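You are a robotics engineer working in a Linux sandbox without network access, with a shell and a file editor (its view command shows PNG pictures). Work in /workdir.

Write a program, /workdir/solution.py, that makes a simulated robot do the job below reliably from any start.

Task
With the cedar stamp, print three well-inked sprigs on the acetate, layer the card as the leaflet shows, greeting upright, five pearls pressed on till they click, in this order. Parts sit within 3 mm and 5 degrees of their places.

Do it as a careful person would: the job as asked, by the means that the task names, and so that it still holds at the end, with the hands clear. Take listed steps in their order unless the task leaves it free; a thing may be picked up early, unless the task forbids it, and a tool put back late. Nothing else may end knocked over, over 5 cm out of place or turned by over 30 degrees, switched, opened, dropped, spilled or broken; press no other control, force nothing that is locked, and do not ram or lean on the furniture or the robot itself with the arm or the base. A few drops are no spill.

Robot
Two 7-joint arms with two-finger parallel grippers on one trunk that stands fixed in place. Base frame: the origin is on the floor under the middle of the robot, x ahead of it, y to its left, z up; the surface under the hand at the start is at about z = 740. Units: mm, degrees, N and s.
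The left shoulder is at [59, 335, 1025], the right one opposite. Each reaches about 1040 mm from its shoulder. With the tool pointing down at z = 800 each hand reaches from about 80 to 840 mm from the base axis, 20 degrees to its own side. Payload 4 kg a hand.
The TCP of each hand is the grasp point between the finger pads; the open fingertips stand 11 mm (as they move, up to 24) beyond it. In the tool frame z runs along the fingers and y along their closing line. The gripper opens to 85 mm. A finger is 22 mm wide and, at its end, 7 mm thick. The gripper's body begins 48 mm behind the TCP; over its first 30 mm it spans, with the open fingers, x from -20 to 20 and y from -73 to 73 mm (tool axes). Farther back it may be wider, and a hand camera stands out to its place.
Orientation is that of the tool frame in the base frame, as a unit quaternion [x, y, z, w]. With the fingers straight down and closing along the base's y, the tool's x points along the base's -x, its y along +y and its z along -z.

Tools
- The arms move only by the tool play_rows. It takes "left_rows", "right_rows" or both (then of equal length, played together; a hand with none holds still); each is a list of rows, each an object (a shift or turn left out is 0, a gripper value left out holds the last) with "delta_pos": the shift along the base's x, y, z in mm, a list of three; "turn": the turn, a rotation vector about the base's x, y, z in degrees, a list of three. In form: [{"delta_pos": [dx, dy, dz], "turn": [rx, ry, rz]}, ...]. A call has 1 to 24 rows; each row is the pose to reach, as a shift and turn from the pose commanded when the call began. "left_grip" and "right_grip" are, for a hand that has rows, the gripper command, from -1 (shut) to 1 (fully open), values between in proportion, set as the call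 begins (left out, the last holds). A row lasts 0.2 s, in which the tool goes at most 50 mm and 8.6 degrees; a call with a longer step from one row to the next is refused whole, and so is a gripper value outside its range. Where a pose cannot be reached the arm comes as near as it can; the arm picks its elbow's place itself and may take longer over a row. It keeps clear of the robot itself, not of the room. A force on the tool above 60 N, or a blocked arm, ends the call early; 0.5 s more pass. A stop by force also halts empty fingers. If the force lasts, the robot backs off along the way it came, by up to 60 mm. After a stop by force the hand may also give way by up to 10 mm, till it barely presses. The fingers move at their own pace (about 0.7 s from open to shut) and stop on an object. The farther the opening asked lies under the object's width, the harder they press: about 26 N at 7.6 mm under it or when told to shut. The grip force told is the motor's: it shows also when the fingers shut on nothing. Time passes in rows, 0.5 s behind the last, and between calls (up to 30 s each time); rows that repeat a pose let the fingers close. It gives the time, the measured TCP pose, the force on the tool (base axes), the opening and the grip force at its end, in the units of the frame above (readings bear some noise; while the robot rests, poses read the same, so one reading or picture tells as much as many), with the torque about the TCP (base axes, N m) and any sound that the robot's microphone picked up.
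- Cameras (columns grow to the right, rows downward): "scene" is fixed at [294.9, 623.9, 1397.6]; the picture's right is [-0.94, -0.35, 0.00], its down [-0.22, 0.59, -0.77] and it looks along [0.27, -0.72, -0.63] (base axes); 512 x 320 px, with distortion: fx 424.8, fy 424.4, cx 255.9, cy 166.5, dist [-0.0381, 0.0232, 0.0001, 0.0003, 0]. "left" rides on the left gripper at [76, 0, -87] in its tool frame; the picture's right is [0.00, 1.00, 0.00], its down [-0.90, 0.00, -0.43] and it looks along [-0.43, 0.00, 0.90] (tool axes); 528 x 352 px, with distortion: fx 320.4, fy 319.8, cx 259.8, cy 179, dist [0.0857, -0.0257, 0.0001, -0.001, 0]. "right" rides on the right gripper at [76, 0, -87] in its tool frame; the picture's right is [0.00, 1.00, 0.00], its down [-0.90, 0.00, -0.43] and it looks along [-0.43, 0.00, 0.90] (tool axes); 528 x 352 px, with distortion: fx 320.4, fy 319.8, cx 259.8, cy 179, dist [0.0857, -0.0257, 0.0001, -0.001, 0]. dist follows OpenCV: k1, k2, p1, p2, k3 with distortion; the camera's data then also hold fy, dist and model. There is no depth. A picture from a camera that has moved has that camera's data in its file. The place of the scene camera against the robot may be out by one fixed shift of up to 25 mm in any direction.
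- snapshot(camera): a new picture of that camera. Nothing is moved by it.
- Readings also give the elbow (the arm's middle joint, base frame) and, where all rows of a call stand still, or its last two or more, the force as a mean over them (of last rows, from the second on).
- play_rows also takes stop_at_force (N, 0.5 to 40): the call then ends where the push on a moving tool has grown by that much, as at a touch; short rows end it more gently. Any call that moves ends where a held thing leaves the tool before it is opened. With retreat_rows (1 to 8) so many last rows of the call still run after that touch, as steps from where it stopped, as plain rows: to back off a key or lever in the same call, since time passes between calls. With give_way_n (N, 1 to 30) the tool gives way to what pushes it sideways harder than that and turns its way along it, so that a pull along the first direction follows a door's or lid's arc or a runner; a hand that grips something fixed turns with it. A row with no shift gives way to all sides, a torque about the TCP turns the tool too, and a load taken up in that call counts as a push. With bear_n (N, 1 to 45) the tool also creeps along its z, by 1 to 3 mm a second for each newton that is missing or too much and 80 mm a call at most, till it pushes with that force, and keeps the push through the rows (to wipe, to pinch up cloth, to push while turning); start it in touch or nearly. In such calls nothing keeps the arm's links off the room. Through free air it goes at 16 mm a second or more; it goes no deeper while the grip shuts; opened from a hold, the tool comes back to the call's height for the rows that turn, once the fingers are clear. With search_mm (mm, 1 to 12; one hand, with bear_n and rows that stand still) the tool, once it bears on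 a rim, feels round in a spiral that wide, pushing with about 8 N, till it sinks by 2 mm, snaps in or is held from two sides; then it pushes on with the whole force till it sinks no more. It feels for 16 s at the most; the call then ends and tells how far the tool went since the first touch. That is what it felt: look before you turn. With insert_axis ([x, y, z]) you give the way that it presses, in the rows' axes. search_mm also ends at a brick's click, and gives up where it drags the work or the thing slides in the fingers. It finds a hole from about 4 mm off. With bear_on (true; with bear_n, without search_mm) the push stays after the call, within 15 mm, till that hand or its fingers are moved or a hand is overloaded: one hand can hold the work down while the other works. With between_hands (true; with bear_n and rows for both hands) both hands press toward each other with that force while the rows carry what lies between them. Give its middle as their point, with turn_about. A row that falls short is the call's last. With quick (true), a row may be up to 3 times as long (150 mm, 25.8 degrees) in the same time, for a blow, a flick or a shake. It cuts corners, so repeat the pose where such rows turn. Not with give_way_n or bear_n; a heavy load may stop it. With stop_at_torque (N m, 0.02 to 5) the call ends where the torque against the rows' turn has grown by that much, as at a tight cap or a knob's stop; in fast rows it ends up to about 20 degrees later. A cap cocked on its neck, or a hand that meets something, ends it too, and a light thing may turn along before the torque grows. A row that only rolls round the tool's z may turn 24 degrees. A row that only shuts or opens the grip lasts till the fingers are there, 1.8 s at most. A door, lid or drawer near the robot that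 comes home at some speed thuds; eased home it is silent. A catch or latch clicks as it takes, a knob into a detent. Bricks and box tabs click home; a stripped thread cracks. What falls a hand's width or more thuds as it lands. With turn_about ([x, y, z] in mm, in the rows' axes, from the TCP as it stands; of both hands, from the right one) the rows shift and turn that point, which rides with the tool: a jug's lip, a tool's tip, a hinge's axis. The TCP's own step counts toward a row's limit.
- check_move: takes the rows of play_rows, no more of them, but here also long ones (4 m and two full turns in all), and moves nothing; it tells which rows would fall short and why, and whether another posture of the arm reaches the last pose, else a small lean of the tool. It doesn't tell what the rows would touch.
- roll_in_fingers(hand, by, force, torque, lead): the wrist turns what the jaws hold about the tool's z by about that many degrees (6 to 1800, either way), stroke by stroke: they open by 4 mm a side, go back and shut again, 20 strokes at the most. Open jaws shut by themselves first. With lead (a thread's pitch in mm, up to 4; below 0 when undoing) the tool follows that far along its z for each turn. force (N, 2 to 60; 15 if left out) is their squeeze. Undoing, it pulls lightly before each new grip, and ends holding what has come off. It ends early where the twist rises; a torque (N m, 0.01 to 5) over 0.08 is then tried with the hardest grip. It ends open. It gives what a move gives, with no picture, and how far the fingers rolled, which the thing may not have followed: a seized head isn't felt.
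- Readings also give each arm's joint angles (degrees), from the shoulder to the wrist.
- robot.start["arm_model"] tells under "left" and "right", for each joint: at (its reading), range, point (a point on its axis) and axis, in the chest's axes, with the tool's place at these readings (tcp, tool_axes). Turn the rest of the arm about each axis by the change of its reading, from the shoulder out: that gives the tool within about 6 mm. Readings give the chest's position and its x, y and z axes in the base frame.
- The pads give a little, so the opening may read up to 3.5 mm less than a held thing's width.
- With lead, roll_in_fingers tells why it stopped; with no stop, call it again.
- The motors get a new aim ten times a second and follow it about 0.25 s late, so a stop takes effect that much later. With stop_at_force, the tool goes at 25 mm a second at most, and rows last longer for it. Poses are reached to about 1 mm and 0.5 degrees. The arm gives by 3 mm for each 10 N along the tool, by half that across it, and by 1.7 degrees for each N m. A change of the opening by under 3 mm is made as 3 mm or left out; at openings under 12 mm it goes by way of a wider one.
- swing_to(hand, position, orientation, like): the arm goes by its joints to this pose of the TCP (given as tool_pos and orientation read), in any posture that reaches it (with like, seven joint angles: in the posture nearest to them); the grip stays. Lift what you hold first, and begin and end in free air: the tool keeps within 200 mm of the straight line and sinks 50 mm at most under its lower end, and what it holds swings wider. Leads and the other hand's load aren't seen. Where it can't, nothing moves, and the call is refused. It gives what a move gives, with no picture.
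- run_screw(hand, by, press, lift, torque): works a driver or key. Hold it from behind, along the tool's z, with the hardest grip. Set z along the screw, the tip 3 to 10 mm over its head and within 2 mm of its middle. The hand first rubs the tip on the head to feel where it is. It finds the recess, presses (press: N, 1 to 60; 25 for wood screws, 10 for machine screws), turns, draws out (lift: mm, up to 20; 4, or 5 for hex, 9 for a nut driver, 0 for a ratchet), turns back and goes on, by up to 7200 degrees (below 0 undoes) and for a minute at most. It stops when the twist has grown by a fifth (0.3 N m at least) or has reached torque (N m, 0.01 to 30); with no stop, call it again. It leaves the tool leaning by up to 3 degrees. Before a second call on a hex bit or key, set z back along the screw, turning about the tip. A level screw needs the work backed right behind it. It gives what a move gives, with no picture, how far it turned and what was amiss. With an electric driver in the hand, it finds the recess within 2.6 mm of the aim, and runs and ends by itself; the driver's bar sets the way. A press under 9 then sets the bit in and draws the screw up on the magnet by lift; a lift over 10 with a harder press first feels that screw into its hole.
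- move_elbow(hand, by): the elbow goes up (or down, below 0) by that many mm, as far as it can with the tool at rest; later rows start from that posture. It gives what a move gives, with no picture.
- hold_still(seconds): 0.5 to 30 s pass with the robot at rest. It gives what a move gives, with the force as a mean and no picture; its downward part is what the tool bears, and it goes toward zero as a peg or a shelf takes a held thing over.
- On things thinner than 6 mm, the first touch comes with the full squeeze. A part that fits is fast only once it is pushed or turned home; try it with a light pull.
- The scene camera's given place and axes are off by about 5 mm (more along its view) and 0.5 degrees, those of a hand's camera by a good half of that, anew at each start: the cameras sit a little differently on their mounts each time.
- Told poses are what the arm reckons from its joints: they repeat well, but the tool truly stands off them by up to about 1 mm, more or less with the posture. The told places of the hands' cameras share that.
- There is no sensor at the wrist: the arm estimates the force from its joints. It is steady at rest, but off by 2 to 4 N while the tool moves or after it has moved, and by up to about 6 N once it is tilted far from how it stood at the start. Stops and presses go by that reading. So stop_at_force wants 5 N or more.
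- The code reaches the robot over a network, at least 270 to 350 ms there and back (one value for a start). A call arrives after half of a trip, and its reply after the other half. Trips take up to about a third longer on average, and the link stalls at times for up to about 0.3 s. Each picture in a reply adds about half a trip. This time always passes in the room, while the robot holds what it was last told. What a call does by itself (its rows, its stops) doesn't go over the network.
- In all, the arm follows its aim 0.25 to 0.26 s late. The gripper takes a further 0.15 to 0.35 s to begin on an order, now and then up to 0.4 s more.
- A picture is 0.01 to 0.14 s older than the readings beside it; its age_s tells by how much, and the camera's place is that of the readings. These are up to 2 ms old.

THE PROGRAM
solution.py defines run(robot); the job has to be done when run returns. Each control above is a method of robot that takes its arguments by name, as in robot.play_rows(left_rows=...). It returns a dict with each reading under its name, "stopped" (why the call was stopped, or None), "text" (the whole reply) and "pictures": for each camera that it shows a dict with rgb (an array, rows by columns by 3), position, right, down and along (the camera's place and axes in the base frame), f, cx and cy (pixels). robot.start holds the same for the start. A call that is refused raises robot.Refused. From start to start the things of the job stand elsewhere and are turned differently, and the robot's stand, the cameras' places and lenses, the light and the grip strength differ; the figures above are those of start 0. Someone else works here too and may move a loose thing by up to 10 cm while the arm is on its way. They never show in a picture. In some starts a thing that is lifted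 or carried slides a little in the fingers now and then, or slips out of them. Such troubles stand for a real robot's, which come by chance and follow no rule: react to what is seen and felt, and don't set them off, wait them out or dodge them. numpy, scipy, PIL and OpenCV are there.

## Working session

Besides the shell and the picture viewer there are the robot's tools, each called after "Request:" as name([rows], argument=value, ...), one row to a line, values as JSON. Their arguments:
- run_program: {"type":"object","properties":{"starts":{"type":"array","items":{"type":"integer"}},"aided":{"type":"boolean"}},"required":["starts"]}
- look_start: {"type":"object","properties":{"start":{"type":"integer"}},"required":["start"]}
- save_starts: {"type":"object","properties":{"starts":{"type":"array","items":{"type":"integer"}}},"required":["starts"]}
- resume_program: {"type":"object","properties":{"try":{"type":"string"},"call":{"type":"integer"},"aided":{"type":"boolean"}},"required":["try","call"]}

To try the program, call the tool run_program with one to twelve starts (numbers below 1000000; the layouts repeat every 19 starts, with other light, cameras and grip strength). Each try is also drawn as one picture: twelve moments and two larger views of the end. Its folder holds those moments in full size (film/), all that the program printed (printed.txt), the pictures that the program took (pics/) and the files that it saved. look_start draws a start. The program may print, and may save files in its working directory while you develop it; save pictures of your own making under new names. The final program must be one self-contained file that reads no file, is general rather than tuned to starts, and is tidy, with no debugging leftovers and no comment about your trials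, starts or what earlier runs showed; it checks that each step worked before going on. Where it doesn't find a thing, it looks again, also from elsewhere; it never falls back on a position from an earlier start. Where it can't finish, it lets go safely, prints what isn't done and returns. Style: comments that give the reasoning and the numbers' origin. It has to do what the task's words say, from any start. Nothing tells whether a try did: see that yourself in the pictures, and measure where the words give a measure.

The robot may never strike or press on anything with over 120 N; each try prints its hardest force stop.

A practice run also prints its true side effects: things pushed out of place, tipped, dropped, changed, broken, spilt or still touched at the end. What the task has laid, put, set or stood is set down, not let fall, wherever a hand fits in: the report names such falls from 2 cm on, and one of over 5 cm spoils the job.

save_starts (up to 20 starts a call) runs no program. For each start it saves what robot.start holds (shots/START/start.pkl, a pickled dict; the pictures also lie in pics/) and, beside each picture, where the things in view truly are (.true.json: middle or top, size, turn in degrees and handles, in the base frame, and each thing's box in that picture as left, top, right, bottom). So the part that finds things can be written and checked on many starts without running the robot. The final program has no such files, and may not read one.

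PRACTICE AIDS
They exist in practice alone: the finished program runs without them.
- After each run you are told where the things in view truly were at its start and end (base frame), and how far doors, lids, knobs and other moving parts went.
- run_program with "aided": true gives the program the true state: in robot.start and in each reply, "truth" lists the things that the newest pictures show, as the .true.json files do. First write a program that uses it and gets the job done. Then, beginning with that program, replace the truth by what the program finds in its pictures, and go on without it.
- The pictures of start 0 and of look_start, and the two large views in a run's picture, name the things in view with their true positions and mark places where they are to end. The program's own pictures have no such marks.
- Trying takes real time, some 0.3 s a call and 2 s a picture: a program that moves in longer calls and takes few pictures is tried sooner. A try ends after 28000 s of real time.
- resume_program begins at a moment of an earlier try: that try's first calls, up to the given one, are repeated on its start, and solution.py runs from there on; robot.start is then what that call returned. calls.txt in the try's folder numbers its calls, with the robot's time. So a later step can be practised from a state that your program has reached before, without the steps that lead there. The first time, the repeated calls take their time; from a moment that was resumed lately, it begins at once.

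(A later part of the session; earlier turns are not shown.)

```bash
cd /workdir && cat src/c.py
```

```text
# ---------------------------------------------------------------- the things

# Sizes were measured in calibrated pictures, heights by touch.
BOARD_THICK, RAIL_HIGH, CARD_THICK = 6, 9, 5
PEGS = [(x, y) for x in (-56, 56) for y in (56, -56)]
PEG_RADIUS, HOLE_RADIUS = 3.0, 3.75
SHOULDER, PIN_TOP = 23, 31  # above the card: there a peg narrows to a pin, and the pin ends
PEARL_RADIUS, PEARL_HIGH = 8, 16
# The sprig's pairs of twigs: root on the stem, reach to the side, rise towards the tip.
SPRIG_TWIGS = [(-10.4, 10.8, 7.2), (-5.8, 11.7, 9.2), (-0.9, 9.6, 9.8), (3.7, 6.5, 8.7), (7.4, 3.0, 7.2)]

# Colours as ranges of (lightness, red over green, green over blue) against the wood.
GOLD = (-2, 2), (-0.2, 0.4), (0.3, 3)
RED = (-2, 1), (0.28, 3), (-1, 0.3)
GREEN = (-1.4, 0.2), (-1.5, -0.3), (-0.06, 0.6)
WHITE = (-0.15, 2), (-0.22, 0.0), (-0.5, -0.07)
PAPER = (-0.5, 0.4), (-0.16, -0.035), (-0.01, 0.18)
DARK = (-4, -0.6), (-0.7, 0.1), (-0.6, 0.6)
UP = np.array([0.0, 0.0, 1.0])


def likeness(colours, ranges):
    """1 inside the ranges, 0 outside, with a soft border."""
    low, high = np.array(ranges).T
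    return np.clip(0.5 + np.minimum(colours - low, high - colours) / [0.2, 0.05, 0.06], 0, 1).prod(-1)


# An outline is an array of samples, each (point, direction out of the material, tangent).

def box_outline(half_x, half_y, outward=1):
    samples = []
    for normal, far, half in (((1, 0, 0), half_x, half_y), ((0, 1, 0), half_y, half_x),
                              ((-1, 0, 0), half_x, half_y), ((0, -1, 0), half_y, half_x)):
        normal, tangent = np.array(normal), np.cross(UP, normal)
        for along in np.linspace(2 - half, half - 2, int(min(half, 20 + half / 4))):
            samples.append((far * normal + along * tangent, outward * normal, tangent))
    return np.array(samples, float)


def arc_outline(centre, radius, first, second, span, count, outward=1):
    """A circle's arc in the plane of two unit vectors, up to span degrees each side of the first."""
    angles = np.radians(np.linspace(-span, span, count))[:, None]
    radial = np.cos(angles) * first + np.sin(angles) * second
    tangent = np.cos(angles) * second - np.sin(angles) * first
    return np.stack([centre + radius * radial, outward * radial, tangent], 1)


def post_outline(foot, radius, height, eye):
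    """Both flanks and the foot of an upright cylinder, as an eye sees them."""
    toward = (eye - foot) * [1, 1, 0] + 1e-6
    toward /= norm(toward)
    side = np.cross(UP, toward)
    left, right = ([(foot + sign * radius * side + z * UP, sign * side, UP)
                    for z in np.linspace(1, height - 1, 8)] for sign in (1, -1))
    arc = arc_outline(foot, radius, toward if eye[2] > foot[2] else -toward, side, 80, 14)
    arc[:, 1] -= UP
    return np.concatenate([right[::-1], arc, left])


@dataclass(frozen=True)
class Slab:
    """A flat thing with a rectangular top."""
    name: str
    half_x: float
    half_y: float
    thick: float
    colour: tuple
    period: int           # the turn after which it looks the same
    holes: tuple = ()
    window: float = 0     # half the width of a frame's opening
    squash: float = 0     # how much narrower it gets in the fingers
    marks: tuple = ()     # patches (x, y, half x, half y, colour channel, least step from the plain face)

    @property
    def rim_colour(self):
        return self.colour

    @property
    def width(self):
        """What the fingers span: the narrow way across, or one rim of a frame."""
        return self.half_x - self.window if self.window else 2 * min(self.half_x, self.half_y)

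    def face(self, points, margin=0.0):
        inside = in_box(points, 0, 0, self.half_x + margin, self.half_y + margin)
        return inside & ~in_box(points, 0, 0, self.window - margin, self.window - margin) if self.window else inside

    def outline(self, eye):
        pieces = [box_outline(self.half_x, self.half_y)]
        if self.window:
            pieces.append(box_outline(self.window, self.window, -1))
        pieces += [arc_outline((x, y, 0), HOLE_RADIUS, *np.eye(3)[:2], 171, 20, -1) for x, y in self.holes]
        return np.concatenate(pieces)


class Card(Slab):
    """The card back. Its paper hardly differs from the wood, so its pegs are its outline."""

    rim_colour = GOLD

    def outline(self, eye):
        # Blur lifts a dark peg's foot: by parallax the paper lies 0.3 mm under it.
        return np.concatenate([post_outline(np.array([x, y, 0.3]), PEG_RADIUS, SHOULDER - 2, eye)
                               for x, y in PEGS])


class Pearl(Slab):
    """A cylinder under a half sphere. Its flanks mirror the board and look a little thin."""

    def face(self, points, margin=0.0):
        return norm(points[..., :2], axis=-1) <= PEARL_RADIUS + margin

    def outline(self, eye):
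        middle = -PEARL_RADIUS * UP
        ray = (middle - eye) / norm(middle - eye)
        crown = UP - ray[2] * ray + 1e-6
        crown /= norm(crown)
        return np.concatenate([post_outline(-PEARL_HIGH * UP, PEARL_RADIUS - 0.2, PEARL_HIGH - PEARL_RADIUS, eye),
                               arc_outline(middle, PEARL_RADIUS, crown, np.cross(ray, crown), 85, 18)])


def holes_at(x):
    return (x, 56), (x, -56)


CARD = Card("card back", 67.5, 67.5, CARD_THICK, PAPER, 90)
GREEN_BAND = Slab("green band", 15, 67.5, 5, GREEN, 360, holes_at(3.5))
RED_BAND = Slab("red band", 21, 67.5, 5, RED, 360, holes_at(-9.5))
WINDOW = Slab("acetate window", 67.5, 67.5, 9, WHITE, 90, tuple(PEGS), 47.25)
GOLD_FRAME = Slab("gold frame", 67.5, 67.5, 4, GOLD, 90, tuple(PEGS), 47.25)
HOLLY = Slab("holly band", 11.5, 67.5, 4, WHITE, 180, holes_at(0), squash=0.7,
             marks=((0, 25, 3, 8, 1, -0.15), (0, -25, 3, 8, 1, -0.15)))  # two green leaves
GREETING = Slab("greeting band", 11.5, 67.5, 4, WHITE, 360, holes_at(0),
                marks=((-1, 47, 2, 1, 0, -0.2), (-2, 0, 4, 37, 1, 0.04)))  # dark tree on the left, red words
BLANK = Slab("blank band", 11.5, 67.5, 4, WHITE, 180, holes_at(0))  # either of these two, face down
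STAMP = Slab("stamp", 20, 18, 23.7, (), 360)
PAD = Slab("ink pad", 34, 48, 5, DARK, 180)  # the tin, which is its outline; the felt stands on that
PEARL = Pearl("pearl", PEARL_RADIUS, PEARL_RADIUS, PEARL_HIGH, RED, 1)
# A toppled pearl, dome towards -x, in a level frame on top of the middle of its flank.
ON_ITS_SIDE = pose(-3, 0, -PEARL_RADIUS, pitch=-90) @ pose(z=PEARL_RADIUS)


@dataclass(eq=False)
class Thing:
    shape: Slab
    frame: np.ndarray     # where it was last seen
    known: bool = False
    fallen: bool = False  # it may lean, or lie on top of something
    home: np.ndarray = None  # where it was first taken from

    @property
    def toppled(self):
        return tilt_of(self.frame) > 60

    @property
    def footing(self):
        """Its pose, but for a toppled pearl the level frame on its flank."""
        return self.frame @ inv(ON_ITS_SIDE) if self.toppled else self.frame


# ---------------------------------------------------------------- fitting

def crest(before, at, after):
    """Where a parabola through three samples peaks, from the middle one."""
    return np.clip((after - before) / (2 * (2 * at - before - after) + 1e-9), -0.5, 0.5)


def find_edges(picture, frame, shape, reach):
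    """Where the picture has edges within reach mm of a shape's outline.

    Returns the outline's points, their edge pixels, the edges' normals, and how many
    samples were in view. Of several edges, the one with the thing's own colour just
    inside it wins, which tells a top face's rim from its side's foot and its shadow.
    """
    eye = carry(inv(frame), picture.eye[:3, 3])
    outline = shape.outline(eye)
    if shape.holes:  # the upper side of a leaning layer is lit like its top, so the far rim is what shows
        lit = (outline[:, 1] @ frame[2, :3] > 0.35) & (((eye - outline[:, 0]) * outline[:, 1]).sum(1) > 0)
        outline[lit, 0, 2] -= shape.thick
    points, outward, tangent = carry(frame, outline[:, 0]), *np.moveaxis(outline[:, 1:] @ frame[:3, :3].T, 1, 0)
    pixels, inner = picture.project(points), picture.project(points - 2 * outward)
    normals = (picture.project(points + 0.1 * tangent) - pixels)[:, ::-1] * [1, -1]
    normals *= (np.sign((normals * (pixels - inner)).sum(1)) / (norm(normals, axis=1) + 1e-9))[:, None]
    width = max(2.0, reach * picture.focal[0] / norm(frame[:3, 3] - picture.eye[:3, 3]))
    steps = np.arange(-int(2 * width) - 6, int(2 * width) + 7) / 2
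    tracks = pixels[:, None] + steps[:, None] * normals[:, None]
    clear = picture.at(picture.clear, tracks) > 0
    seen = clear[:, abs(steps) <= 2].all(1)
    if seen.sum() < 10:
        return outline[:0, 0], pixels[:0], normals[:0], 0
    tracks, clear, normals = tracks[seen], clear[seen], normals[seen]
    behind = np.roll(picture.colours_at(tracks)[0], 5, axis=1)
    if reach > 2 and shape.rim_colour:
        alike = likeness(behind, shape.rim_colour)
    else:  # close to the truth, the thing's colour can be read on the spot
        own = median_filter(picture.colours_at(inner[seen])[0], (11, 1), mode="nearest")
        alike = np.exp(-0.5 * (((behind - own[:, None]) / [0.35, 0.15, 0.15]) ** 2).sum(2))
    rgb = picture.at(picture.rgb, tracks)
    slope = norm(gaussian_filter1d(rgb, 1.2, 1, order=1), axis=2) / (rgb.mean((1, 2))[:, None] + 30)
    peak = (slope >= np.roll(slope, 1, 1)) & (slope > np.roll(slope, -1, 1)) & (slope > 0.012)  # over the grain
    score = peak * clear * (abs(steps) <= width) * np.sqrt(slope) * np.exp(-0.5 * (steps / width) ** 2) * (0.03 + alike)
    rows, best = np.arange(len(score)), score.argmax(1).clip(1, len(steps) - 2)
    between = crest(*(slope[rows, best + k] for k in (-1, 0, 1))) / 2
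    found = score[rows, best] > 0
    hits = tracks[rows, best] + between[:, None] * normals
    return outline[seen, 0][found], hits[found], normals[found], int(seen.sum())


def edge_misfit(picture, frame, edges, eye=None):
    points, hits, normals, _ = edges
    return ((picture.project(carry(frame, points), eye) - hits) * normals).sum(1)


@dataclass
class Fit:
    frame: np.ndarray
    match: float  # share of the features in view that lie where the pose says
    seen: float   # share of the features that is in view


def fit_outline(pictures, shape, guess, spread, reaches=(5, 3, 1.5, 1), pivot=np.eye(4)):
    """The pose near a guess at which a shape's outline lies on the pictures' edges.

    spread is how far the guess may be out, along and about the axes of a pivot on the thing.
    Blur makes a bright thing look a little too wide, and so too near; that width is a seventh
    unknown (pixels).
    """
    before, after = guess @ pivot, inv(pivot)

    def frame(x):
        return before @ from_vector(x) @ after

    def misfit(x):
        return np.concatenate([edge_misfit(p, frame(x), found) for p, found in zip(pictures, edges)]) + x[6]

    x = np.zeros(7)
    for reach in reaches:
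        edges = [find_edges(picture, frame(x), shape, reach) for picture in pictures]
        seen = sum(found[3] for found in edges)
        if not seen:
            return Fit(guess, 0.0, 0.0)
        x = least_squares(misfit, lambda x: x / [*spread, 0.3], x, 0.5 * reach)
    match = (abs(misfit(x)) < 0.9 * reaches[-1]).sum() / seen
    return Fit(frame(x), match, seen / len(pictures) / len(shape.outline(UP)))


def calibrate(pictures, fits, height):
    """Finds a camera's mounting error from fits of the pegs seen from several sides.

    Returns the card's fit, with the match of the worst view. The card's height is given,
    as the views cannot tell it from the camera's.
    """
    camera, card = pictures[0].camera, levelled(fits[0].frame, height)
    edges = [find_edges(picture, fit.frame, CARD, 1) for picture, fit in zip(pictures, fits)]
    spread = [4, 4, 4, 0.6, 0.6, 0.6, 9, 9, 9]  # twice the mounts' told scatter; the card is free

    def misfits(x):
        frame = card @ pose(x[6], x[7], 0, x[8])
        return [edge_misfit(p, frame, found, p.hand @ camera.on_hand @ from_vector(x[:6])) for p, found in zip(pictures, edges)]

    camera.learn_offset(pictures)
    x = np.r_[camera.error, 0, 0, 0]
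    for noise in (20, 3, 0.5):
        x = least_squares(lambda x: np.concatenate(misfits(x)), lambda x: x / spread, x, noise)
    camera.error = x[:6]
    match = min((abs(errors) < 1.5).sum() / max(found[3], 1) for errors, found in zip(misfits(x), edges))
    return Fit(card @ pose(x[6], x[7], 0, x[8]), match, 1.0)


# ---------------------------------------------------------------- searching

def sprig(points, width):
    """The sprig, tip towards +x, drawn with lines of that width: 1 on a line, 0 off it."""
    t = np.linspace(0, 1, 60)[:, None]
    lines = [np.hstack([31.5 * t - 16.2, 0 * t])]
    lines += [np.hstack([root + rise * t ** 1.5, reach * t]) for root, reach, rise in SPRIG_TWIGS]
    folded = np.stack([points[..., 0], abs(points[..., 1])], -1)
    return np.exp(-0.5 * (cKDTree(np.vstack(lines)).query(folded)[0] / width) ** 2).astype(np.float32)


def detail(image, seen, fine, coarse):
    """What is left of an image between two blurs (pixels): lines without light and shade."""
    seen = seen.astype(np.float32)
    fine, coarse = (cv2.GaussianBlur(image * seen, (0, 0), s) / (cv2.GaussianBlur(seen, (0, 0), s) + 1e-3)
                    for s in (fine, coarse))
    return (fine - coarse) * seen


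class Pattern:
    """A drawing on a thing's top. Small patches of it are found in a picture one by one,
    so that it may be partly hidden."""

    STEP = 0.35  # about a pixel of a close picture

    def __init__(self, points, image, patch):
        self.points, self.image, self.half = points, image, int(patch / 2 / self.STEP)
        inner = np.zeros(image.shape, np.uint8)
        inner[self.half:-self.half, self.half:-self.half] = 1
        corners = cv2.goodFeaturesToTrack(image, 150, 0.03, self.half * 0.7, mask=inner, blockSize=self.half)
        self.spots = [] if corners is None else corners[:, 0, ::-1].astype(int)

    @classmethod
    def learn(cls, pictures, frames, half_x, half_y, patch):
        points = grid(half_x, half_y, cls.STEP)
        views = [cls.lines(picture, carry(frame, points)) for picture, frame in zip(pictures, frames)]
        return cls(points, np.mean([lines for lines, _ in views], 0), patch)

    @staticmethod
    def lines(picture, points):
        colours, seen = picture.colours(points)
        return detail(colours[..., 0], seen, 0.7, 6), seen

    def find_patches(self, picture, frame, reach):
        """The drawing's points, the pixels where they were found, and how many were in view."""
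        slack = int(reach / self.STEP) + 1
        half_x, half_y = self.points[-1, -1, :2] + (slack + 0.5) * self.STEP
        view, seen = self.lines(picture, carry(frame, grid(half_x, half_y, self.STEP)))
        points, moves, count = [], [], 0
        for i, j in self.spots:
            top, left, size = i - self.half, j - self.half, 2 * self.half + 1
            area = np.s_[top:top + size + 2 * slack, left:left + size + 2 * slack]
            if seen[area].mean() < 0.9:
                continue
            count += 1
            scores = cv2.matchTemplate(view[area], self.image[top:top + size, left:left + size], cv2.TM_CCOEFF_NORMED)
            a, b = np.unravel_index(scores.argmax(), scores.shape)
            if scores[a, b] > 0.55 and 0 < a < 2 * slack and 0 < b < 2 * slack:
                points.append(self.points[i, j])
                moves.append((a - slack + crest(*scores[a - 1:a + 2, b]), b - slack + crest(*scores[a, b - 1:b + 2]), 0))
        points, moves = np.reshape(points, (-1, 3)), np.reshape(moves, (-1, 3))
        return points, picture.project(carry(frame, points + moves * self.STEP)), count

    def fit(self, pictures, guess, spread, reaches=(3, 1.2)):
        def misfit(x):
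            return np.concatenate([(picture.project(carry(guess @ from_vector(x), points)) - hits).ravel()
                                   for picture, (points, hits, _) in zip(pictures, found)])

        x = np.zeros(6)
        for reach in reaches:
            found = [self.find_patches(picture, guess @ from_vector(x), reach) for picture in pictures]
            if sum(len(points) for points, _, _ in found) < 5:
                return Fit(guess, 0.0, 0.0)
            for noise in (reach, 0.3):
                x = least_squares(misfit, lambda x: x / spread, x, noise)
        good = (norm(misfit(x).reshape(-1, 2), axis=1) < 1).sum()
        return Fit(guess @ from_vector(x), good / sum(count for _, _, count in found), good / len(pictures) / len(self.spots))


@functools.cache
def drawn_sprig():
    points = grid(18, 15, Pattern.STEP)
    return Pattern(points, detail(-sprig(points, 0.6), np.ones(points.shape[:2]), 0.7, 6), 11)


@functools.cache
def templates(shape):
    """(grid step, [(yaw, template)]) for a shape at every turn that looks different."""
    if shape is STAMP:
        points = grid(14, 14, 1)  # within the top at any turn
        drawings = [(yaw, -sprig(carry(pose(yaw=-yaw), points), 0.9)) for yaw in range(0, 360, 6)]
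        return 1, [(yaw, detail(drawn, np.ones_like(drawn), 0.3, 2.5)) for yaw, drawn in drawings]
    step = 1 if shape is PEARL else 2
    radius = np.hypot(shape.half_x, shape.half_y) + 10
    turned = []
    for yaw in range(0, min(shape.period, 180), 3):
        points = carry(pose(yaw=-yaw), grid(radius, radius, step))
        face, ring = shape.face(points), shape.face(points, 9) & ~shape.face(points, 4)
        turned.append((yaw, (face / face.sum() - ring / ring.sum()).astype(np.float32)))
    return step, turned


def candidates(picture, shape, height, count):
    """Rough poses at a height, best first, anywhere in a picture.

    A place scores where the shape's face has its colour and the ring round it has not.
    The stamp is as pale as the board, so it is told by the sprig drawn on its top.
    """
    step, turned = templates(shape)
    margin = len(turned[0][1]) // 2
    span = 1.2 * (picture.eye[2, 3] - height) + margin * step  # as far as the lens sees from up there
    points = grid(span, span, step) + (*picture.hand[:2, 3], height)
    colours, seen = picture.colours(points)
    if not seen.any():
        return []
    box = tuple(slice(max(ks.min() - margin, 0), ks.max() + margin + 1) for ks in np.nonzero(seen))
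    points, colours, seen = points[box], colours[box], seen[box]
    if min(seen.shape) <= 2 * margin:
        return []
    if shape is STAMP:  # hard edges are clipped, and noise keeps blank places from matching by chance
        evidence = detail(colours[..., 0], seen, 0.6, 2.5).clip(-0.1, 0.1)
        evidence = evidence + np.random.default_rng(0).normal(0, 0.01, seen.shape)
        method = cv2.TM_CCOEFF_NORMED
    else:
        evidence, method = np.where(seen, likeness(colours, shape.colour), 0.2), cv2.TM_CCORR
    scores = np.array([cv2.matchTemplate(evidence.astype(np.float32), t, method) for _, t in turned])
    best, yaws, found = scores.max(0), scores.argmax(0), []
    while len(found) < count and best.max() > 0.3:
        i, j = np.unravel_index(best.argmax(), best.shape)
        found.append(pose(*points[i + margin, j + margin], turned[yaws[i, j]][0]))
        cv2.circle(best, (int(j), int(i)), int(max(min(shape.half_x, 25) + 6, shape.half_y / 2) / step), 0, -1)
    return found


def marks_shown(picture, shape, frame):
    """Whether a band bears its own decoration, the right way round, or none if it is to be blank."""
    def patch(x, y, half_x, half_y):
        colours, seen = picture.colours(carry(frame @ pose(x, y), grid(half_x, half_y, 0.5)))
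        return colours[seen] if seen.mean() > 0.5 else np.full((1, 3), np.nan)

    if shape is BLANK:
        return patch(0, 0, 6, 40)[:, 1].std() < 0.02
    for x, y, half_x, half_y, channel, least in shape.marks:
        plain = np.median(np.vstack([patch(side, y, 0.5, half_y + 4) for side in (-9, 9)]), 0)
        if not (patch(x, y, half_x, half_y).mean(0) - plain)[channel] / least >= 1:
            return False
    return True


def shows_print(picture, frame):
    """Whether there is a sprig on the film. Wet ink may shine, so its lightness tells nothing,
    but it is at least 0.04 cooler in hue than the wood beside it."""
    points = grid(19, 16, 0.5)
    colours, seen = picture.colours(carry(frame, points))
    warmth = colours[..., 1] + colours[..., 2]
    on, off = seen & (sprig(points, 1) > 0.5), seen & (sprig(points, 2) < 0.3)
    return on.any() and off.any() and warmth[on].mean() - np.median(warmth[off]) < -0.02


def colour_share(picture, shape, points):
    colours, shown = picture.colours(points)
    return likeness(colours[shown], shape.colour).sum() / max(shown.sum(), 1)


def refine(pictures, shape, guess, seen=0.6, fallen=False):
    """The fit of a resting thing near a guess, or None if the pictures do not bear it out."""
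    picture, least = pictures[-1], 0.72
    if shape is STAMP:
        spread = [4, 4, 5, 8, 8, 6] if fallen else [4, 4, 0.5, 0.2, 0.2, 6]
        fit = drawn_sprig().fit(pictures, guess, spread, (2.2, 1.2))
        return fit if fit.seen > 0.45 else None
    if shape is PEARL and tilt_of(guess) > 60:
        # It may as well be wedged at any angle, so little more is asked than a red lump of its size.
        fit, least = fit_outline(pictures, shape, guess, [5, 5, 3, 0.1, 0.1, 20], (4, 2.5, 1.5, 1), inv(ON_ITS_SIDE)), 0.3
        if colour_share(picture, shape, carry(fit.frame @ inv(ON_ITS_SIDE), grid(4, 5, 1, -PEARL_RADIUS))) < 0.6:
            return None
    elif shape is PEARL:  # too small to show its height; a fold of red cloth can match three quarters of it
        fit = fit_outline(pictures, shape, guess, [5, 5, 0.3, 0.1, 0.1, 0.1], (4, 2.5, 1.5, 1))
        least = least if fallen else 0.85
    elif shape is PAD:  # black on black: its edges do not show its height
        fit, least = fit_outline(pictures, shape, guess, [8, 8, 0.5, 0.3, 0.3, 5], (5, 3, 2)), 0.6
        fit.match *= colour_share(picture, shape, carry(fit.frame, grid(shape.half_x - 3, shape.half_y - 3, 3)))
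    else:
        fit = fit_outline(pictures, shape, guess, [8, 8, 10, 8, 8, 5] if fallen else [8, 8, 6, 3, 3, 5])
    return fit if fit.match > least and fit.seen > seen and marks_shown(picture, shape, fit.frame) else None


def guesses(picture, shape, rough, floor, fallen):
    """Yields the poses in which a thing may lie at a place in a picture, the likeliest first."""
    if shape is PEARL:  # the place is that of its middle
        upright = shifted(picture.at_height(rough, floor + PEARL_RADIUS), z=PEARL_RADIUS)
        yield upright
        for yaw in range(0, 360, 30) if fallen else ():
            yield upright @ pose(yaw=yaw) @ pose(2) @ ON_ITS_SIDE
        return
    if shape is CARD:  # its pegs are so thin that a guess must be good to 3 mm
        for x, y in itertools.product((0, -4, 4), repeat=2):
            yield shifted(picture.at_height(rough, floor + shape.thick), x, y)
        return
    turns = (0, 180) if shape.period == 360 and shape.holes else (0,)
    leans = [(0, 0)]
    if fallen:  # on an edge of something, or, if it is a band, against a peg
        leans += [(0, 14), (0, -14), (14, 0), (-14, 0)] + ([(43, 0), (-43, 0)] if shape.holes and not shape.window else [])
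    for (pitch, roll), lift, turn in itertools.product(leans, (0, 12, 24) if fallen else (0,), turns):
        top = floor + lift + shape.thick + (RAIL_HIGH / 2 if shape.holes else 0)
        side = shape.thick / 2 * np.sin(np.radians(pitch))  # a side that shows belongs to the rough place, too
        yield picture.at_height(rough, top) @ pose(yaw=turn) @ pose(1.5 * side, pitch=pitch, roll=roll)


def recognise(picture, thing, floor, seen=0.6):
    """Yields the fits of a thing in a picture, best first.

    floor(point) is the height of what lies under a point. Of the turns that look alike,
    a fit has the one nearest to the last pose's.
    """
    shape = thing.shape
    height = floor(thing.frame[:3, 3]) + (PEARL_RADIUS if shape is PEARL else shape.thick + 3)
    for rough in candidates(picture, shape, height, 12 if shape is PEARL else 6):
        fits = []
        for guess in guesses(picture, shape, rough, floor(rough[:3, 3]), thing.fallen):
            fits += filter(None, [refine([picture], shape, guess, seen, thing.fallen)])
            if fits and fits[-1].match > 0.95 and shape is not PEARL:
                break
        if fits:
            fit = max(fits, key=lambda fit: fit.match)
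            if tilt_of(fit.frame) < 60:
                turns = round(wrap(yaw_of(thing.footing) - yaw_of(fit.frame)) / shape.period)
                fit.frame = fit.frame @ pose(yaw=turns * shape.period)
            yield fit
```

```bash
cd /workdir && cat src/d.py
```

```text
# ---------------------------------------------------------------- arms

FLIP = pose(pitch=180)  # from a hand's frame to the tool's, and back
TOUCH = 6               # N; the force reading is off by up to 4 N while the arm moves
REACH = 722             # shoulder to wrist; upper arm and forearm make 735 mm
TWISTS = 15, 325        # the last joint's range of 350 degrees, less what the elbow's posture takes
LEANS = -30, 55         # about the closing line; further, the camera or the wrist nears the table
ROLL = 30               # across that line; further, the fingers' links near the table


class Arm:
    def __init__(self, robot, name):
        self.robot, self.name, self.side = robot, name, 1 if name == "left" else -1
        model = robot.start["arm_model"][name]
        self.shoulder = np.add(robot.start["chest position"], model["point"][1])
        self.hand_length = norm(np.subtract(model["tcp"], model["point"][5]))
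        self.held = None   # the thing in the fingers
        self.hold = None   # its pose in the hand's frame
        self.heard = ""
        self.read(robot.start)
        self.camera = Camera(robot.start["pictures"][name], self.pose)

    def read(self, reply):
        tool = pose(*reply[self.name + "_tool_pos"])
        tool[:3, :3] = Rotation.from_quat(reply[self.name + "_orientation"]).as_matrix()
        self.pose = tool @ FLIP
        self.opening = reply[self.name + "_grip_width"]
        self.squeeze = reply[self.name + "_finger_force"]
        self.heard += str(reply.get("heard") or "")

    def look(self):
        data = self.robot.snapshot(camera=self.name)["pictures"][self.name]
        return Picture(data, self.camera, self.pose[:3, 3], self.opening)

    def posture(self, frames):
        """For hand poses: how far the wrist is from the shoulder, its bearing from there,
        and how far the last joint is wound up."""
        wrist = frames[..., :3, 3] + self.hand_length * frames[..., :3, 2] - self.shoulder
        bearing = np.degrees(np.arctan2(wrist[..., 1], wrist[..., 0]))
        # The yaw that is left once the hand is swung upright by the shortest way.
        yaw = np.degrees(np.arctan2(frames[..., 1, 0] - frames[..., 0, 1], frames[..., 0, 0] + frames[..., 1, 1]))
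        return norm(wrist, axis=-1), bearing, (self.side * (yaw - bearing) + 10) % 360 - 10

    def strain(self, frames):
        """A cost for hand poses: 0 well within the arm's range, infinite outside it."""
        reach, _, twist = self.posture(frames)
        slack = np.minimum(twist - TWISTS[0], TWISTS[1] - twist)
        cost = np.maximum(reach - 690, 0) / 20 + np.maximum(25 - slack, 0) / 25
        lean, roll = np.degrees(np.arcsin([-frames[..., 2, 0], abs(frames[..., 2, 1])]))
        able = (reach <= REACH) & (slack >= 0) & (LEANS[0] <= lean) & (lean <= LEANS[1]) & (roll <= ROLL)
        return np.where(able, cost + (roll / 7) ** 2, np.inf)

    def coordinates(self, frame):
        """Place, lean about the base's x and y, and yaw. On a straight line between two sets of
        these the wrist goes straight as well, and the last joint never passes its stop."""
        _, bearing, twist = self.posture(frame)
        axis = np.cross(UP, frame[:3, 2])
        lean = axis / (norm(axis) + 1e-12) * tilt_of(frame)
        return np.r_[frame[:3, 3], lean[:2], bearing + self.side * twist]

    def play(self, frames, opening=None, guard=None):
        """Goes through poses, one a row. Returns whether it got to the last without a touch."""
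        rows = [{"delta_pos": (frame[:3, 3] - self.pose[:3, 3]).tolist(),
                 "turn": to_vector(frame @ inv(self.pose))[3:].tolist()} for frame in frames]
        order = {self.name + "_rows": rows}
        if opening is not None:
            order[self.name + "_grip"] = float(np.clip(opening / 42.5 - 1, -1, 1))
        if guard:
            order["stop_at_force"] = guard
        return self.run(order)

    def run(self, order):
        reply = self.robot.play_rows(**order)
        self.read(reply)
        if self.held and self.squeeze < 3:  # sliding or falling? The fingers need a second to tell.
            self.read(self.robot.hold_still(seconds=1))
        if self.held and (self.opening < 4 or self.squeeze < 3):
            thing = self.held
            thing.known, thing.fallen = False, True
            self.let_go()
            raise Dropped(f"the {thing.shape.name} slipped out of the fingers")
        return not reply["stopped"]

    def move(self, target, pace=35, opening=None, guard=None):
        """Goes straight to a pose, pace mm a row. Returns False if it met something or fell short."""
        while True:
            start = self.coordinates(self.pose)
            way = self.coordinates(target) - start
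            count = int(np.ceil(max(norm(way[:3]) / pace, norm(way[3:]) / 7.5, 1)))
            rows = min(count, 22)  # keeps a call's turn under 180 degrees
            stations = start + np.outer(np.arange(1, rows + 1) / count, way)
            frames = [from_vector([*station[:5], 0]) @ pose(yaw=station[5]) for station in stations]
            if not self.play(frames, opening, guard) or gap(self.pose, frames[-1])[0] > 12:
                return False
            if rows == count:
                return True

    def travel(self, target, height, opening=None):
        """Up to a height of the TCP, across, and down."""
        over_here = shifted(self.pose, z=max(height - self.pose[2, 3], 0))
        over_there = shifted(target, z=max(height - target[2, 3], 0))
        stations = [over_here] * bool(height - self.pose[2, 3] > 2) + [over_there] + [target] * bool(height - target[2, 3] > 2)
        for station in stations:
            if not self.move(station, opening=opening if station is not over_here else None):
                raise Trouble(f"the {self.name} arm cannot get to {np.round(station[:3, 3])}")

    def rise(self, by, pace=15):
        """Goes up, as far as it can. Under load the arm has given way, and falls short by that at first."""
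        target = shifted(self.pose, z=by)
        self.move(target, pace)
        if target[2, 3] - self.pose[2, 3] > 3:
            self.move(target, pace)

    def lower(self, target, pace=1.0, guard=TOUCH):
        """A slow, guarded move. The stop comes 0.25 s late, so 1 mm a row adds about 4 N."""
        return self.move(target, pace, guard=guard)

    def settle(self, target, points=((0, 0, 0),), tolerance=0.45):
        """Corrects until points of the hand's frame are over their places at a target pose.
        Returns False if it met something.

        The joints stick and then jump by up to 1 mm, so a small error is ordered only in part.
        """
        for _ in range(6):
            error = carry(target, points) - carry(self.pose, points)
            if norm(error[:, :2], axis=1).max() < tolerance and abs(error[:, 2]).max() < 1.2:
                break
            step = to_vector(inv(self.pose) @ target)
            if not self.lower(self.pose @ from_vector(step * (0.6 if abs(error).max() < 1.5 else 1)), 3):
                return False
        return True

    def grip(self, opening):
        self.play([self.pose], opening)

    def take(self, width, share):
        """Grips with a share of the full strength. The squeeze sets in 1 mm under a thing's
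        width, and is full 9 mm further."""
        self.grip(width - 1 - 9 * share if share < 1 else 0)
        return -2 < self.opening - width < 4 and self.squeeze > 3

    def let_go(self, clearance=9):
        thing, self.held = self.held, None
        thing.frame = self.pose @ self.hold
        self.grip(max(self.opening, thing.shape.width) + clearance)

    def bear(self, force, seconds):
        self.run({self.name + "_rows": [{}] * int(seconds / 0.2), "bear_n": force})

    def rest_pose(self):
        return pose(450, self.side * 410, 1000, self.side * 90)

    def unfold(self):
        """Takes the elbow-up posture for which the ranges above hold."""
        target = shifted(self.rest_pose(), 30, -self.side * 80, 20) @ FLIP
        self.read(self.robot.swing_to(hand=self.name, position=target[:3, 3].tolist(), like=[0, 20, 0, 85, 0, 75, 90],
                                      orientation=Rotation.from_matrix(target[:3, :3]).as_quat().tolist()))

    def park(self):
        if self.side * self.pose[1, 3] < 300 or self.pose[2, 3] < 950:
            if self.pose[2, 3] < 840:
                self.move(shifted(self.pose, z=845 - self.pose[2, 3]))
            self.move(self.rest_pose(), 45)
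```

```bash
cd /workdir && sed -n 1,400p src/e.py
```

```text
# ---------------------------------------------------------------- the job

# From the leaflet, bottom layer first: x on the card, and the height of the underside.
LAYERS = [(GREEN_BAND, 52.5, 0), (RED_BAND, -46.5, 0), (WINDOW, 0, 5), (GOLD_FRAME, 0, 14),
          (HOLLY, 56, 18), (GREETING, -56, 18)]
PINS = PEGS[:2] + [(56, 0)] + PEGS[2:]  # the third is the holly's own
# The leaflet draws the sprigs at (25, +-26), turned by 127 degrees, and at (-9, 0). There the
# stamp's block would land on the window's rim; these are the nearest places that leave it
# 2 mm, and that keep the prints as far apart as drawn.
SPRIGS = [(23, 21.3, -106), (-13, 0, 0), (23, -21.3, 106)]
FILM, FELT = 1, 10                      # the film's top over the window's underside; the felt's over the tin
BOARD = 0, 0, 175, 310                  # a box round the card's middle: x, y, half x, half y
# Such boxes and their heights for what is fixed on the board: the wall along its far edge,
# the pairs of rails that the layers lie on, and the blocks of the card's nest.
FIXTURES = [(172, 0, 5, 310, 24)]
FIXTURES += [(x, y + side * 35, half, 3, RAIL_HIGH) for side in (-1, 1)
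             for x, y, half in ((122, 0, 14), (-125, 0, 14), (118, -200, 18), (40, -200, 23), (-80, -200, 70))]
FIXTURES += [(a * x, b * y, half_x, half_y, CARD_THICK) for a in (-1, 1) for b in (-1, 1)
             for x, y, half_x, half_y in ((72, 40, 4, 10), (40, 72, 10, 4))]
FINGER = (0, 7), (6, 12), (20, 15), (34, 15)  # a finger's thickness at heights over its tip
HOVER = 55                              # from this far over a grip the camera sees the whole thing
BLOCKED = 30                            # a plan's cost for a finger that has no room; more than all else
LAYER_SQUEEZE = 15                      # N; the holly band begins to buckle at about 24
# Where else to try when a hole misses its peg: rings round the aim, finer than the play.
RETRIES = [(0, 0)] * 2 + [(radius * np.cos(angle), radius * np.sin(angle))
                          for radius, count in ((0.7, 4), (1.4, 8)) for angle in np.arange(count) * 2 * np.pi / count]
# A pearl finds its pin from 1 mm off, so these tries lie on a honeycomb of 1.2 mm. It is seen
# aslant, so most of its error lies along the hand's x, which is tried first.
PEARL_RETRIES = sorted(((1.2 * i + 0.6 * (j % 2), 1.05 * j) for i in range(-3, 4) for j in range(-2, 3)),
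                       key=lambda aside: np.hypot(aside[0], 1.6 * aside[1]))[:25]


@dataclass
class Plan:
    cost: float
    arm: Arm = None
    grip: np.ndarray = None   # the hand's pose in the thing's frame
    span: float = None        # the thing's width between the fingers
    opening: float = None     # of the fingers on their way down
    goals: list = None        # the poses that the thing is to be taken to


def grips_on(shape, makeshift):
    """Yields (x, y, yaw, width, cost) for the ways to take a shape from above. A makeshift
    grip, far off the middle, will do for moving a layer but not for threading it."""
    if shape is PEARL:
        for aside, yaw in itertools.product((0, -4, 4) if makeshift else (0,), range(0, 360, 15)):
            x, y, _ = carry(pose(yaw=yaw), (aside, 0, 0))  # the pads are wider than it, which tells beside a wall
            yield x, y, yaw, shape.width, abs(aside) / 2
    elif shape is STAMP:
        for yaw in (0, 180):
            yield 0, 0, yaw, 2 * shape.half_y, 0
            yield 0, 0, yaw + 90, 2 * shape.half_x, 1
    else:  # across a band, or across one of a frame's four rims; at the middle it hangs level
        middle = (shape.half_x + shape.window) / 2 if shape.window else 0
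        alongs = (0, -9, 9, -20, 20, -32, 32, -50, 50, -62, 62)[:3 if not makeshift else 7 if shape.window else None]
        for rim, along, yaw in itertools.product(range(4 if shape.window else 1), alongs, (-90, 90)):
            x, y, _ = carry(pose(yaw=90 * rim), (middle, along, 0))
            yield x, y, yaw + 90 * rim, shape.width, (along / 16) ** 2 + rim % 2 / 2


@functools.cache
def leaning_grips(shape, tilt, makeshift):
    """All hand poses on a shape that lies at a tilt, with their spans and costs.

    The far row is out of reach with the fingers straight down, so the hand may lean. A lean
    about the closing line keeps the pads flat on the thing. A roll is a makeshift, for a layer
    that leans on something: the pads then hold it by two opposite edges.
    """
    toppled, rough = tilt > 60, makeshift and shape.holes
    # The tips over the underside: clear of the window's rim when printing, of the top bands
    # under a pearl, and of the film. Other layers are covered over their whole edge.
    lift = 0.5 if toppled else {STAMP: 12, PEARL: 2, WINDOW: 2.3}.get(shape, -0.5)
    rolls = range(-tilt, tilt + 1, 5) if rough else (0,)
    leans = range(-40, 41, 8) if rough else range(-24, 25, 4)
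    grips, spans, costs = [], [], []
    for (x, y, yaw, width, cost), lean, roll in itertools.product(grips_on(shape, makeshift), leans, rolls):
        if toppled and yaw % 180:  # a toppled pearl is taken by its flanks
            continue
        sine, cosine = abs(np.sin(np.radians(roll))), np.cos(np.radians(roll))
        span, depth = width * cosine + shape.thick * sine, max(shape.thick / 2, width / 2 * sine) - lift
        if lift > 0 or rough:  # it is the tips' lowest corner that is to be there
            depth -= 9 * abs(np.sin(np.radians(lean)))
        grip = pose(x, y, -shape.thick / 2, yaw, 0, roll) @ pose(z=-depth, pitch=lean) @ pose(z=tip_length(span))
        grips.append(inv(ON_ITS_SIDE) @ grip if toppled else grip)
        spans.append(span)
        costs.append(cost + abs(lean) / 12 + (min(abs(lean), 28) / 14) ** 2 + np.sqrt(abs(roll)))
    return np.array(grips), np.array(spans), np.array(costs)


@functools.cache
def pushing_poses():
    """Hand poses, and their costs, that put the shut fingers' leading corner 1.2 mm over the
    origin, to push along x. The hand leans forwards only, so that this corner is the lowest."""
    ways = list(itertools.product((0, -4, 4), range(0, 25, 4), (0, 180)))
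    return (np.array([pose(0, y, 1.2, 0, lean) @ pose(-9, 0, tip_length(0), yaw) for y, lean, yaw in ways]),
            np.array([abs(y) / 4 + lean / 8 for y, lean, _ in ways]))


def finger_points(hands, openings):
    """For each hand pose, points through both fingers; too close for a peg to pass between."""
    x, side, out, up = np.array([(x, side, share * thick, height) for x in np.linspace(-10, 10, 5) for side in (-1, 1)
                                 for share in (0, 0.5, 1) for height, thick in FINGER]).T
    openings = np.reshape(openings, (-1, 1))
    points = np.stack(np.broadcast_arrays(x, side * (openings / 2 + out), up - tip_length(openings)), -1)
    return points @ hands[:, :3, :3].transpose(0, 2, 1) + hands[:, None, :3, 3]


def any_turn(frame, after=np.eye(4)):
    """Choices of goals for a pearl, whose turn does not matter."""
    return [[frame @ pose(yaw=yaw) @ after] for yaw in range(0, 360, 15)]


class Job:
    def __init__(self, robot):
        self.arms, self.refused = [Arm(robot, "left"), Arm(robot, "right")], robot.Refused
        self.card = Thing(CARD, pose(620, 0, 740 + BOARD_THICK + CARD_THICK))  # only where to look first
        self.board = shifted(self.card.frame, z=-CARD_THICK)  # its top, under the card's nest
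        self.things = [self.card]
        self.strength = None  # the hardest squeeze, known from the first grip on the stamp
        self.snags = []       # where fingertips have come down on something
        self.label = None     # the picture on the held stamp
        self.first_hold = None
        self.to_do = ["the sprigs"] + [f"the {shape.name}" for shape, *_ in LAYERS] + ["the pearls"]

    def run(self):
        self.get_bearings()
        self.print_sprigs()
        self.done()
        seats = {}
        for shape, x, level in LAYERS:
            seats[shape] = self.lay(shape, x, level)
            self.done()
        self.set_pearls(seats[HOLLY])
        self.done()

    def done(self):
        print("done:", self.to_do.pop(0))

    # ---- looking

    def over_board(self, height):
        return self.board[2, 3] + height

    def floor(self, points, others=()):
        """The height, under points, of the table, the board and these things on them."""
        heights = self.over_board(np.where(in_box(carry(inv(self.board), points), *BOARD), 0, -BOARD_THICK))
        for other in others:
            local, top = carry(inv(levelled(other.footing)), points), other.footing[2, 3]
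            if other.shape is WINDOW:
                heights = np.maximum(heights, (top - WINDOW.thick + FILM) * in_box(local, 0, 0, 50, 50))
            heights = np.maximum(heights, (top + FELT * (other.shape is PAD)) * other.shape.face(local))
        return heights

    def others(self, thing):
        return [other for other in self.things if other.known and other is not thing]

    def spare_place(self, thing):
        """Where to lay a thing down for a better grip. Once the window is on the card, the board
        is flat and free where that lay; before, there is only the thing's own place, if any."""
        window = self.thing(WINDOW)
        if f"the {WINDOW.name}" in self.to_do:
            return thing.home
        return levelled(window.home, self.floor(window.home[:3, 3]) + thing.shape.thick)

    def thing(self, shape):
        return next(thing for thing in self.things if thing.shape is shape)

    def pearls(self):
        return [thing for thing in self.things if thing.shape is PEARL]

    def take_over(self, arm):
        """One arm works at a time; the other waits at its side."""
        for other in self.arms:
            if other is not arm:
                other.park()

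    def view_from(self, arm, station):
        self.take_over(arm)
        arm.travel(station, self.over_board(100), 85)
        return arm.look()

    def get_bearings(self):
        for arm in self.arms:
            arm.unfold()
        views = []
        for arm in self.arms:  # two pictures of each half of the table
            pair = [self.view_from(arm, pose(620, arm.side * 200, 980, arm.side * 90)),
                    self.view_from(arm, pose(640, arm.side * 150, 980, 180, 10))]
            arm.camera.learn_wood(pair)
            views += pair
        if not any(self.spot(self.card, picture) for picture in views[::-1]):
            self.search(self.card)
        for arm in self.arms[::-1]:
            self.calibrate_on_card(arm)
        for shape in [STAMP, PAD] + [layer[0] for layer in LAYERS] + [PEARL] * len(PINS):
            thing = Thing(shape, self.board)
            self.things.append(thing)
            if not any(self.spot(thing, picture) for picture in views):
                with contextlib.suppress(Trouble):  # it may come into view once others are gone
                    self.search(thing)

    def calibrate_on_card(self, arm):
        """The cameras sit up to 6 mm off their told places. Four views of the pegs give that
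        error, a touch gives the card's height, and the pictures give its printed notes."""
        for height in (100, 115):
            pictures, fits = [], []
            self.board = levelled(self.card.frame, self.over_board(0))
            for yaw in (270, 180, 90, 30):
                picture = self.view_from(arm, self.board @ pose(z=CARD_THICK + height, yaw=arm.side * yaw) @ pose(8))
                for fit in itertools.islice(recognise(picture, self.card, self.floor), 1):
                    pictures.append(picture)
                    fits.append(fit)
            if len(fits) < 3:
                self.search(self.card)
                continue
            over = levelled(fits[-1].frame) @ pose(z=tip_length(0), yaw=arm.side * 90)
            arm.move(shifted(over, z=45), opening=0)
            arm.move(shifted(over, z=11))
            if arm.lower(shifted(over, z=-11)):
                raise Trouble("the card is not where it was seen")
            top = arm.pose[2, 3] - tip_length(0)
            arm.rise(70, 25)
            card = calibrate(pictures, fits, top)
            if card.match > 0.75:
                self.card.frame, self.board = card.frame, shifted(card.frame, z=-CARD_THICK)
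                frames = [fit_outline([picture], CARD, card.frame, [1, 1, 1, 0.1, 0.1, 1], (2, 1.5, 1)).frame
                          for picture in pictures]
                arm.camera.notes = Pattern.learn(pictures, frames, 58, 62, 11)
                return
        raise Trouble(f"the {arm.name} camera cannot make out the card's pegs")

    def spot(self, thing, picture, seen=0.6):
        """Updates a thing's pose from a picture; False if the picture does not show it."""
        unmoved = thing.known and not thing.toppled and refine([picture], thing.shape, thing.frame, seen, thing.fallen)
        floor = functools.partial(self.floor, others=self.others(thing) if thing.fallen else ())
        fits = [unmoved] if unmoved else recognise(picture, thing, floor, seen)
        fits = (fit for fit in fits if self.may_be(thing, picture, fit))
        if thing.shape is PEARL:  # they are all alike
            fits = sorted(fits, key=lambda fit: gap(fit.frame, thing.frame)[0])
        for fit in fits:
            thing.frame, thing.known = fit.frame, True
            return True
        return False

    def may_be(self, thing, picture, fit):
        """It must not be another of its kind, nor drawn on the leaflet, which stands from 40 mm
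        behind the board. A blank band, or a poor likeness of a pearl, counts only near where one fell."""
        others = [other.frame for other in self.others(thing) if other.shape is thing.shape]
        vague = thing.shape is BLANK or thing.shape is PEARL and fit.match < 0.72
        return (all(gap(picture.at_height(fit.frame, other[2, 3]), other)[0] > 14 for other in others)
                and (thing is self.card or (inv(self.board) @ fit.frame)[0, 3] < BOARD[2] + 40)
                and not (vague and gap(fit.frame, thing.frame)[0] > 150))

    def look_closer(self, thing, pictures):
        """One picture leaves a thing's height unsure by 4 mm; two from different heights tell it."""
        if thing.shape.holes:
            fit = fit_outline(pictures, thing.shape, thing.frame, [4, 4, 5, 4, 4, 2], (3, 1.5, 1, 1))
            fit = fit if fit.match > 0.65 else None
        else:
            fit = refine(pictures if thing.fallen else pictures[-1:], thing.shape, thing.frame, 0.2, thing.fallen)
        thing.known = bool(fit)
        if fit:
            thing.frame = levelled(fit.frame) if tilt_of(fit.frame) < 1.5 else fit.frame
        return thing.known

    def search(self, thing):
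        """Looks along the table, first near where a thing was last, then from the other side."""
        thing.known = False
        x, middle, z = self.board[:3, 3] + (0, 0, 180)
        for turn in (90, 270):
            for y in sorted(middle + np.arange(-440, 441, 110), key=lambda y: abs(y - thing.frame[1, 3])):
                arm = self.arms[int(y < 0)]
                station = pose(x, y, z, arm.side * turn)
                if np.isfinite(arm.strain(station)) and self.spot(thing, self.view_from(arm, station)):
                    return
        raise Lost(f"the {thing.shape.name} is nowhere to be seen")

    def view_of(self, thing):
        """A close picture from right over a thing, which is measured in it."""
        for _ in range(3):
            stations = [(arm, shifted(pose(yaw=arm.side * yaw), *thing.frame[:3, 3] + 75 * UP))
                        for arm in self.arms for yaw in (90, 180)]
            arm, station = min(stations, key=lambda choice: choice[0].posture(choice[1])[0])
            expected, picture = thing.frame, self.view_from(arm, station)
            if not self.spot(thing, picture, 0.45):
                self.search(thing)
            elif gap(expected, thing.frame)[0] < 15:
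                return picture
        raise Trouble(f"the {thing.shape.name} cannot be seen from close by")

    def track_card(self, picture):
        """The card has 1 mm of play in its nest, so its notes are read anew before each step."""
        fit = picture.camera.notes.fit([picture], levelled(self.card.frame), [2, 2, 1, 0.1, 0.1, 1])
        if fit.seen > 0.06:
            self.card.frame = fit.frame
        return fit.seen > 0.06

    def measure_hold(self, arm, picture):
        """Updates the held thing's pose in the hand; False if it cannot be made out."""
        shape, fits = arm.held.shape, []
        # The pads leave it free to slide along x and z and to turn about y.
        middle = pose(z=3 - tip_length(arm.opening))
        for x, z, pitch in itertools.product((0, -6, 6), (0, -5), (0, -7, 7, -15, 15)):
            guess = picture.hand @ middle @ pose(x, 0, z, 0, pitch) @ inv(middle) @ arm.hold
            if shape is STAMP:
                fit = self.label.fit([picture], guess, [3, 1, 3, 1, 3, 2])
            elif shape is PEARL:
                fit = fit_outline([picture], shape, guess, [2, 2, 0.7, 0.3, 0.3, 0.1], (3, 1.5, 1))
            else:  # one picture tells its height worse than the two before the grip did
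                fit = fit_outline([picture], replace(shape, half_x=shape.half_x - shape.squash / 2), guess,
                                  [4, 3, 0.3, 2, 3, 3], (4, 2, 1, 1), inv(arm.hold) @ middle)
            if fit.seen > 0.2 and fit.match > 0.6:  # a slide has to be borne out clearly
                fits.append((fit.match - 0.15 * bool(x or z or pitch), fit.frame))
                if fits[-1][0] > 0.7:
                    break
        if fits:
            arm.hold = inv(picture.hand) @ max(fits, key=lambda scored: scored[0])[1]
        return bool(fits)

    # ---- taking and putting down

    def plan(self, thing, choices, makeshift=False):
        """The best arm and grip for a thing. Each choice is a list of poses to take it to."""
        grips, spans, costs = leaning_grips(thing.shape, 5 * round(tilt_of(thing.frame) / 5), makeshift)
        frame = thing.frame if tilt_of(thing.frame) > 4 else levelled(thing.frame)
        hands = frame @ grips
        # A roll must bring the hand nearer to upright, or one tip would stay above the edge.
        costs = np.where(abs(hands[:, 2, 1]) < abs(grips[:, :2, 1] @ frame[2, :2]) + 0.02, costs, np.inf)
        # The fingers come down 6 mm off its sides, or 2.5 mm where there is no room for that.
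        openings, skyline = np.array([spans + 12, spans + 5]), self.skyline(thing)
        crowding = np.array([self.crowding(skyline, hands, opening) + rank for rank, opening in enumerate(openings)])
        best = Plan(np.inf)
        for arm in self.arms:
            taking = costs + crowding.min(0) + np.maximum(arm.strain(hands), arm.strain(shifted(hands, z=HOVER)))
            for goals in choices:
                total = taking + sum(arm.strain(shifted(goal @ grips, z=25)) for goal in goals)
                if thing.shape is PEARL and not thing.toppled:  # with the camera over the card, to read its notes
                    eyes = goals[0] @ grips @ arm.camera.on_hand
                    total = total + norm(eyes[:, :2, 3] - self.card.frame[:2, 3], axis=1) / 60
                k = total.argmin()
                if total[k] < best.cost:
                    best = Plan(total[k], arm, grips[k], spans[k], openings[crowding[:, k].argmin(), k], goals)
        return best

    def skyline(self, thing):
        """Returns a function that gives the height of all but this thing under points near it."""
        half, middle = 180, thing.frame[:3, 3]
        points = grid(half, half, 1) + middle
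        on_board, on_card = carry(inv(self.board), points), carry(inv(self.card.frame), points)
        heights = self.floor(points, self.others(thing))
        for *box, height in FIXTURES:
            heights = np.maximum(heights, self.over_board(height) * in_box(on_board, *box))
        for x, y in PEGS:
            heights[in_box(on_card, x, y, PEG_RADIUS, PEG_RADIUS)] = self.over_board(CARD_THICK + PIN_TOP)
        heights = cv2.dilate(heights, np.ones((4, 4)), anchor=(1, 1))  # 1.5 mm to spare
        return lambda at: heights[tuple(np.moveaxis((at - middle + half)[..., :2].astype(int).clip(0, 2 * half), -1, 0))]

    def crowding(self, skyline, hands, openings):
        """Costs, by hand pose, for fingers that would come down on something else."""
        fingers = finger_points(hands, openings)
        under = skyline(fingers)
        # Tips may go a little under a layer that lies on rails, or on the board itself.
        blocked = (fingers[..., 2] < under - 3) & (under > self.over_board(1))
        snagged = sum((norm((fingers - snag)[..., :2], axis=2) < 3).any(1) for snag in self.snags)
        return BLOCKED * (blocked.any(1) + blocked.mean(1)) + 3 * snagged

    def push_clear(self, thing, limit):
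        """Pushes a hemmed-in thing by one edge, with shut fingers, to where they fit round it.
        Returns False if it has no free way, or if that would cost more than a limit."""
        shape, skyline = thing.shape, self.skyline(thing)
        sole = carry(thing.frame, grid(shape.half_x - 3, shape.half_y - 3, 1.5, -shape.thick))
        support, bottom = skyline(sole).max(), sole[..., 2].min()
        if abs(bottom - support) > 6:  # it leans on something, or hangs on a peg
            return False
        aslant = tilt_of(thing.frame) > 15  # face down, the holly rests on its pin; it is then pushed by an end
        origin = shifted(thing.frame, z=support - bottom) if aslant else levelled(thing.frame, support + shape.thick)
        best, (pushers, costs) = Plan(limit), pushing_poses()
        for side, length in itertools.product((1, 3) if aslant else range(4), (25, 55, 85)):
            foot = levelled(origin, support) @ pose(yaw=90 * side) @ pose(-(shape.half_x, shape.half_y)[side % 2] - 6)
            steps = [pose(*(step * foot[:3, 0])) for step in range(0, length + 6, 5)]
            thing.frame = goal = steps[-2] @ origin
            highest = max(skyline(carry(step, sole)).max() for step in steps)
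            if highest > support or self.floor(goal[:3, 3]) < min(support, self.over_board(0)):
                continue
            pushing = (costs + self.plan(thing, [[goal]], True).cost + length / 40
                       + np.max([self.crowding(skyline, step @ foot @ pushers, 0) for step in steps], 0))
            for arm in self.arms:
                total = pushing + arm.strain(shifted(foot @ pushers, z=HOVER)) + arm.strain(steps[-1] @ foot @ pushers)
                if total.min() < best.cost:
                    start = foot @ pushers[total.argmin()]
                    best = Plan(total.min(), arm, goals=[start, steps[-1] @ start, goal])
        thing.frame = origin
        if best.arm:
            arm, (start, end, thing.frame) = best.arm, best.goals
            self.take_over(arm)
            arm.travel(shifted(start, z=30), self.over_board(80), 0)
            arm.lower(start, 1.5)
```

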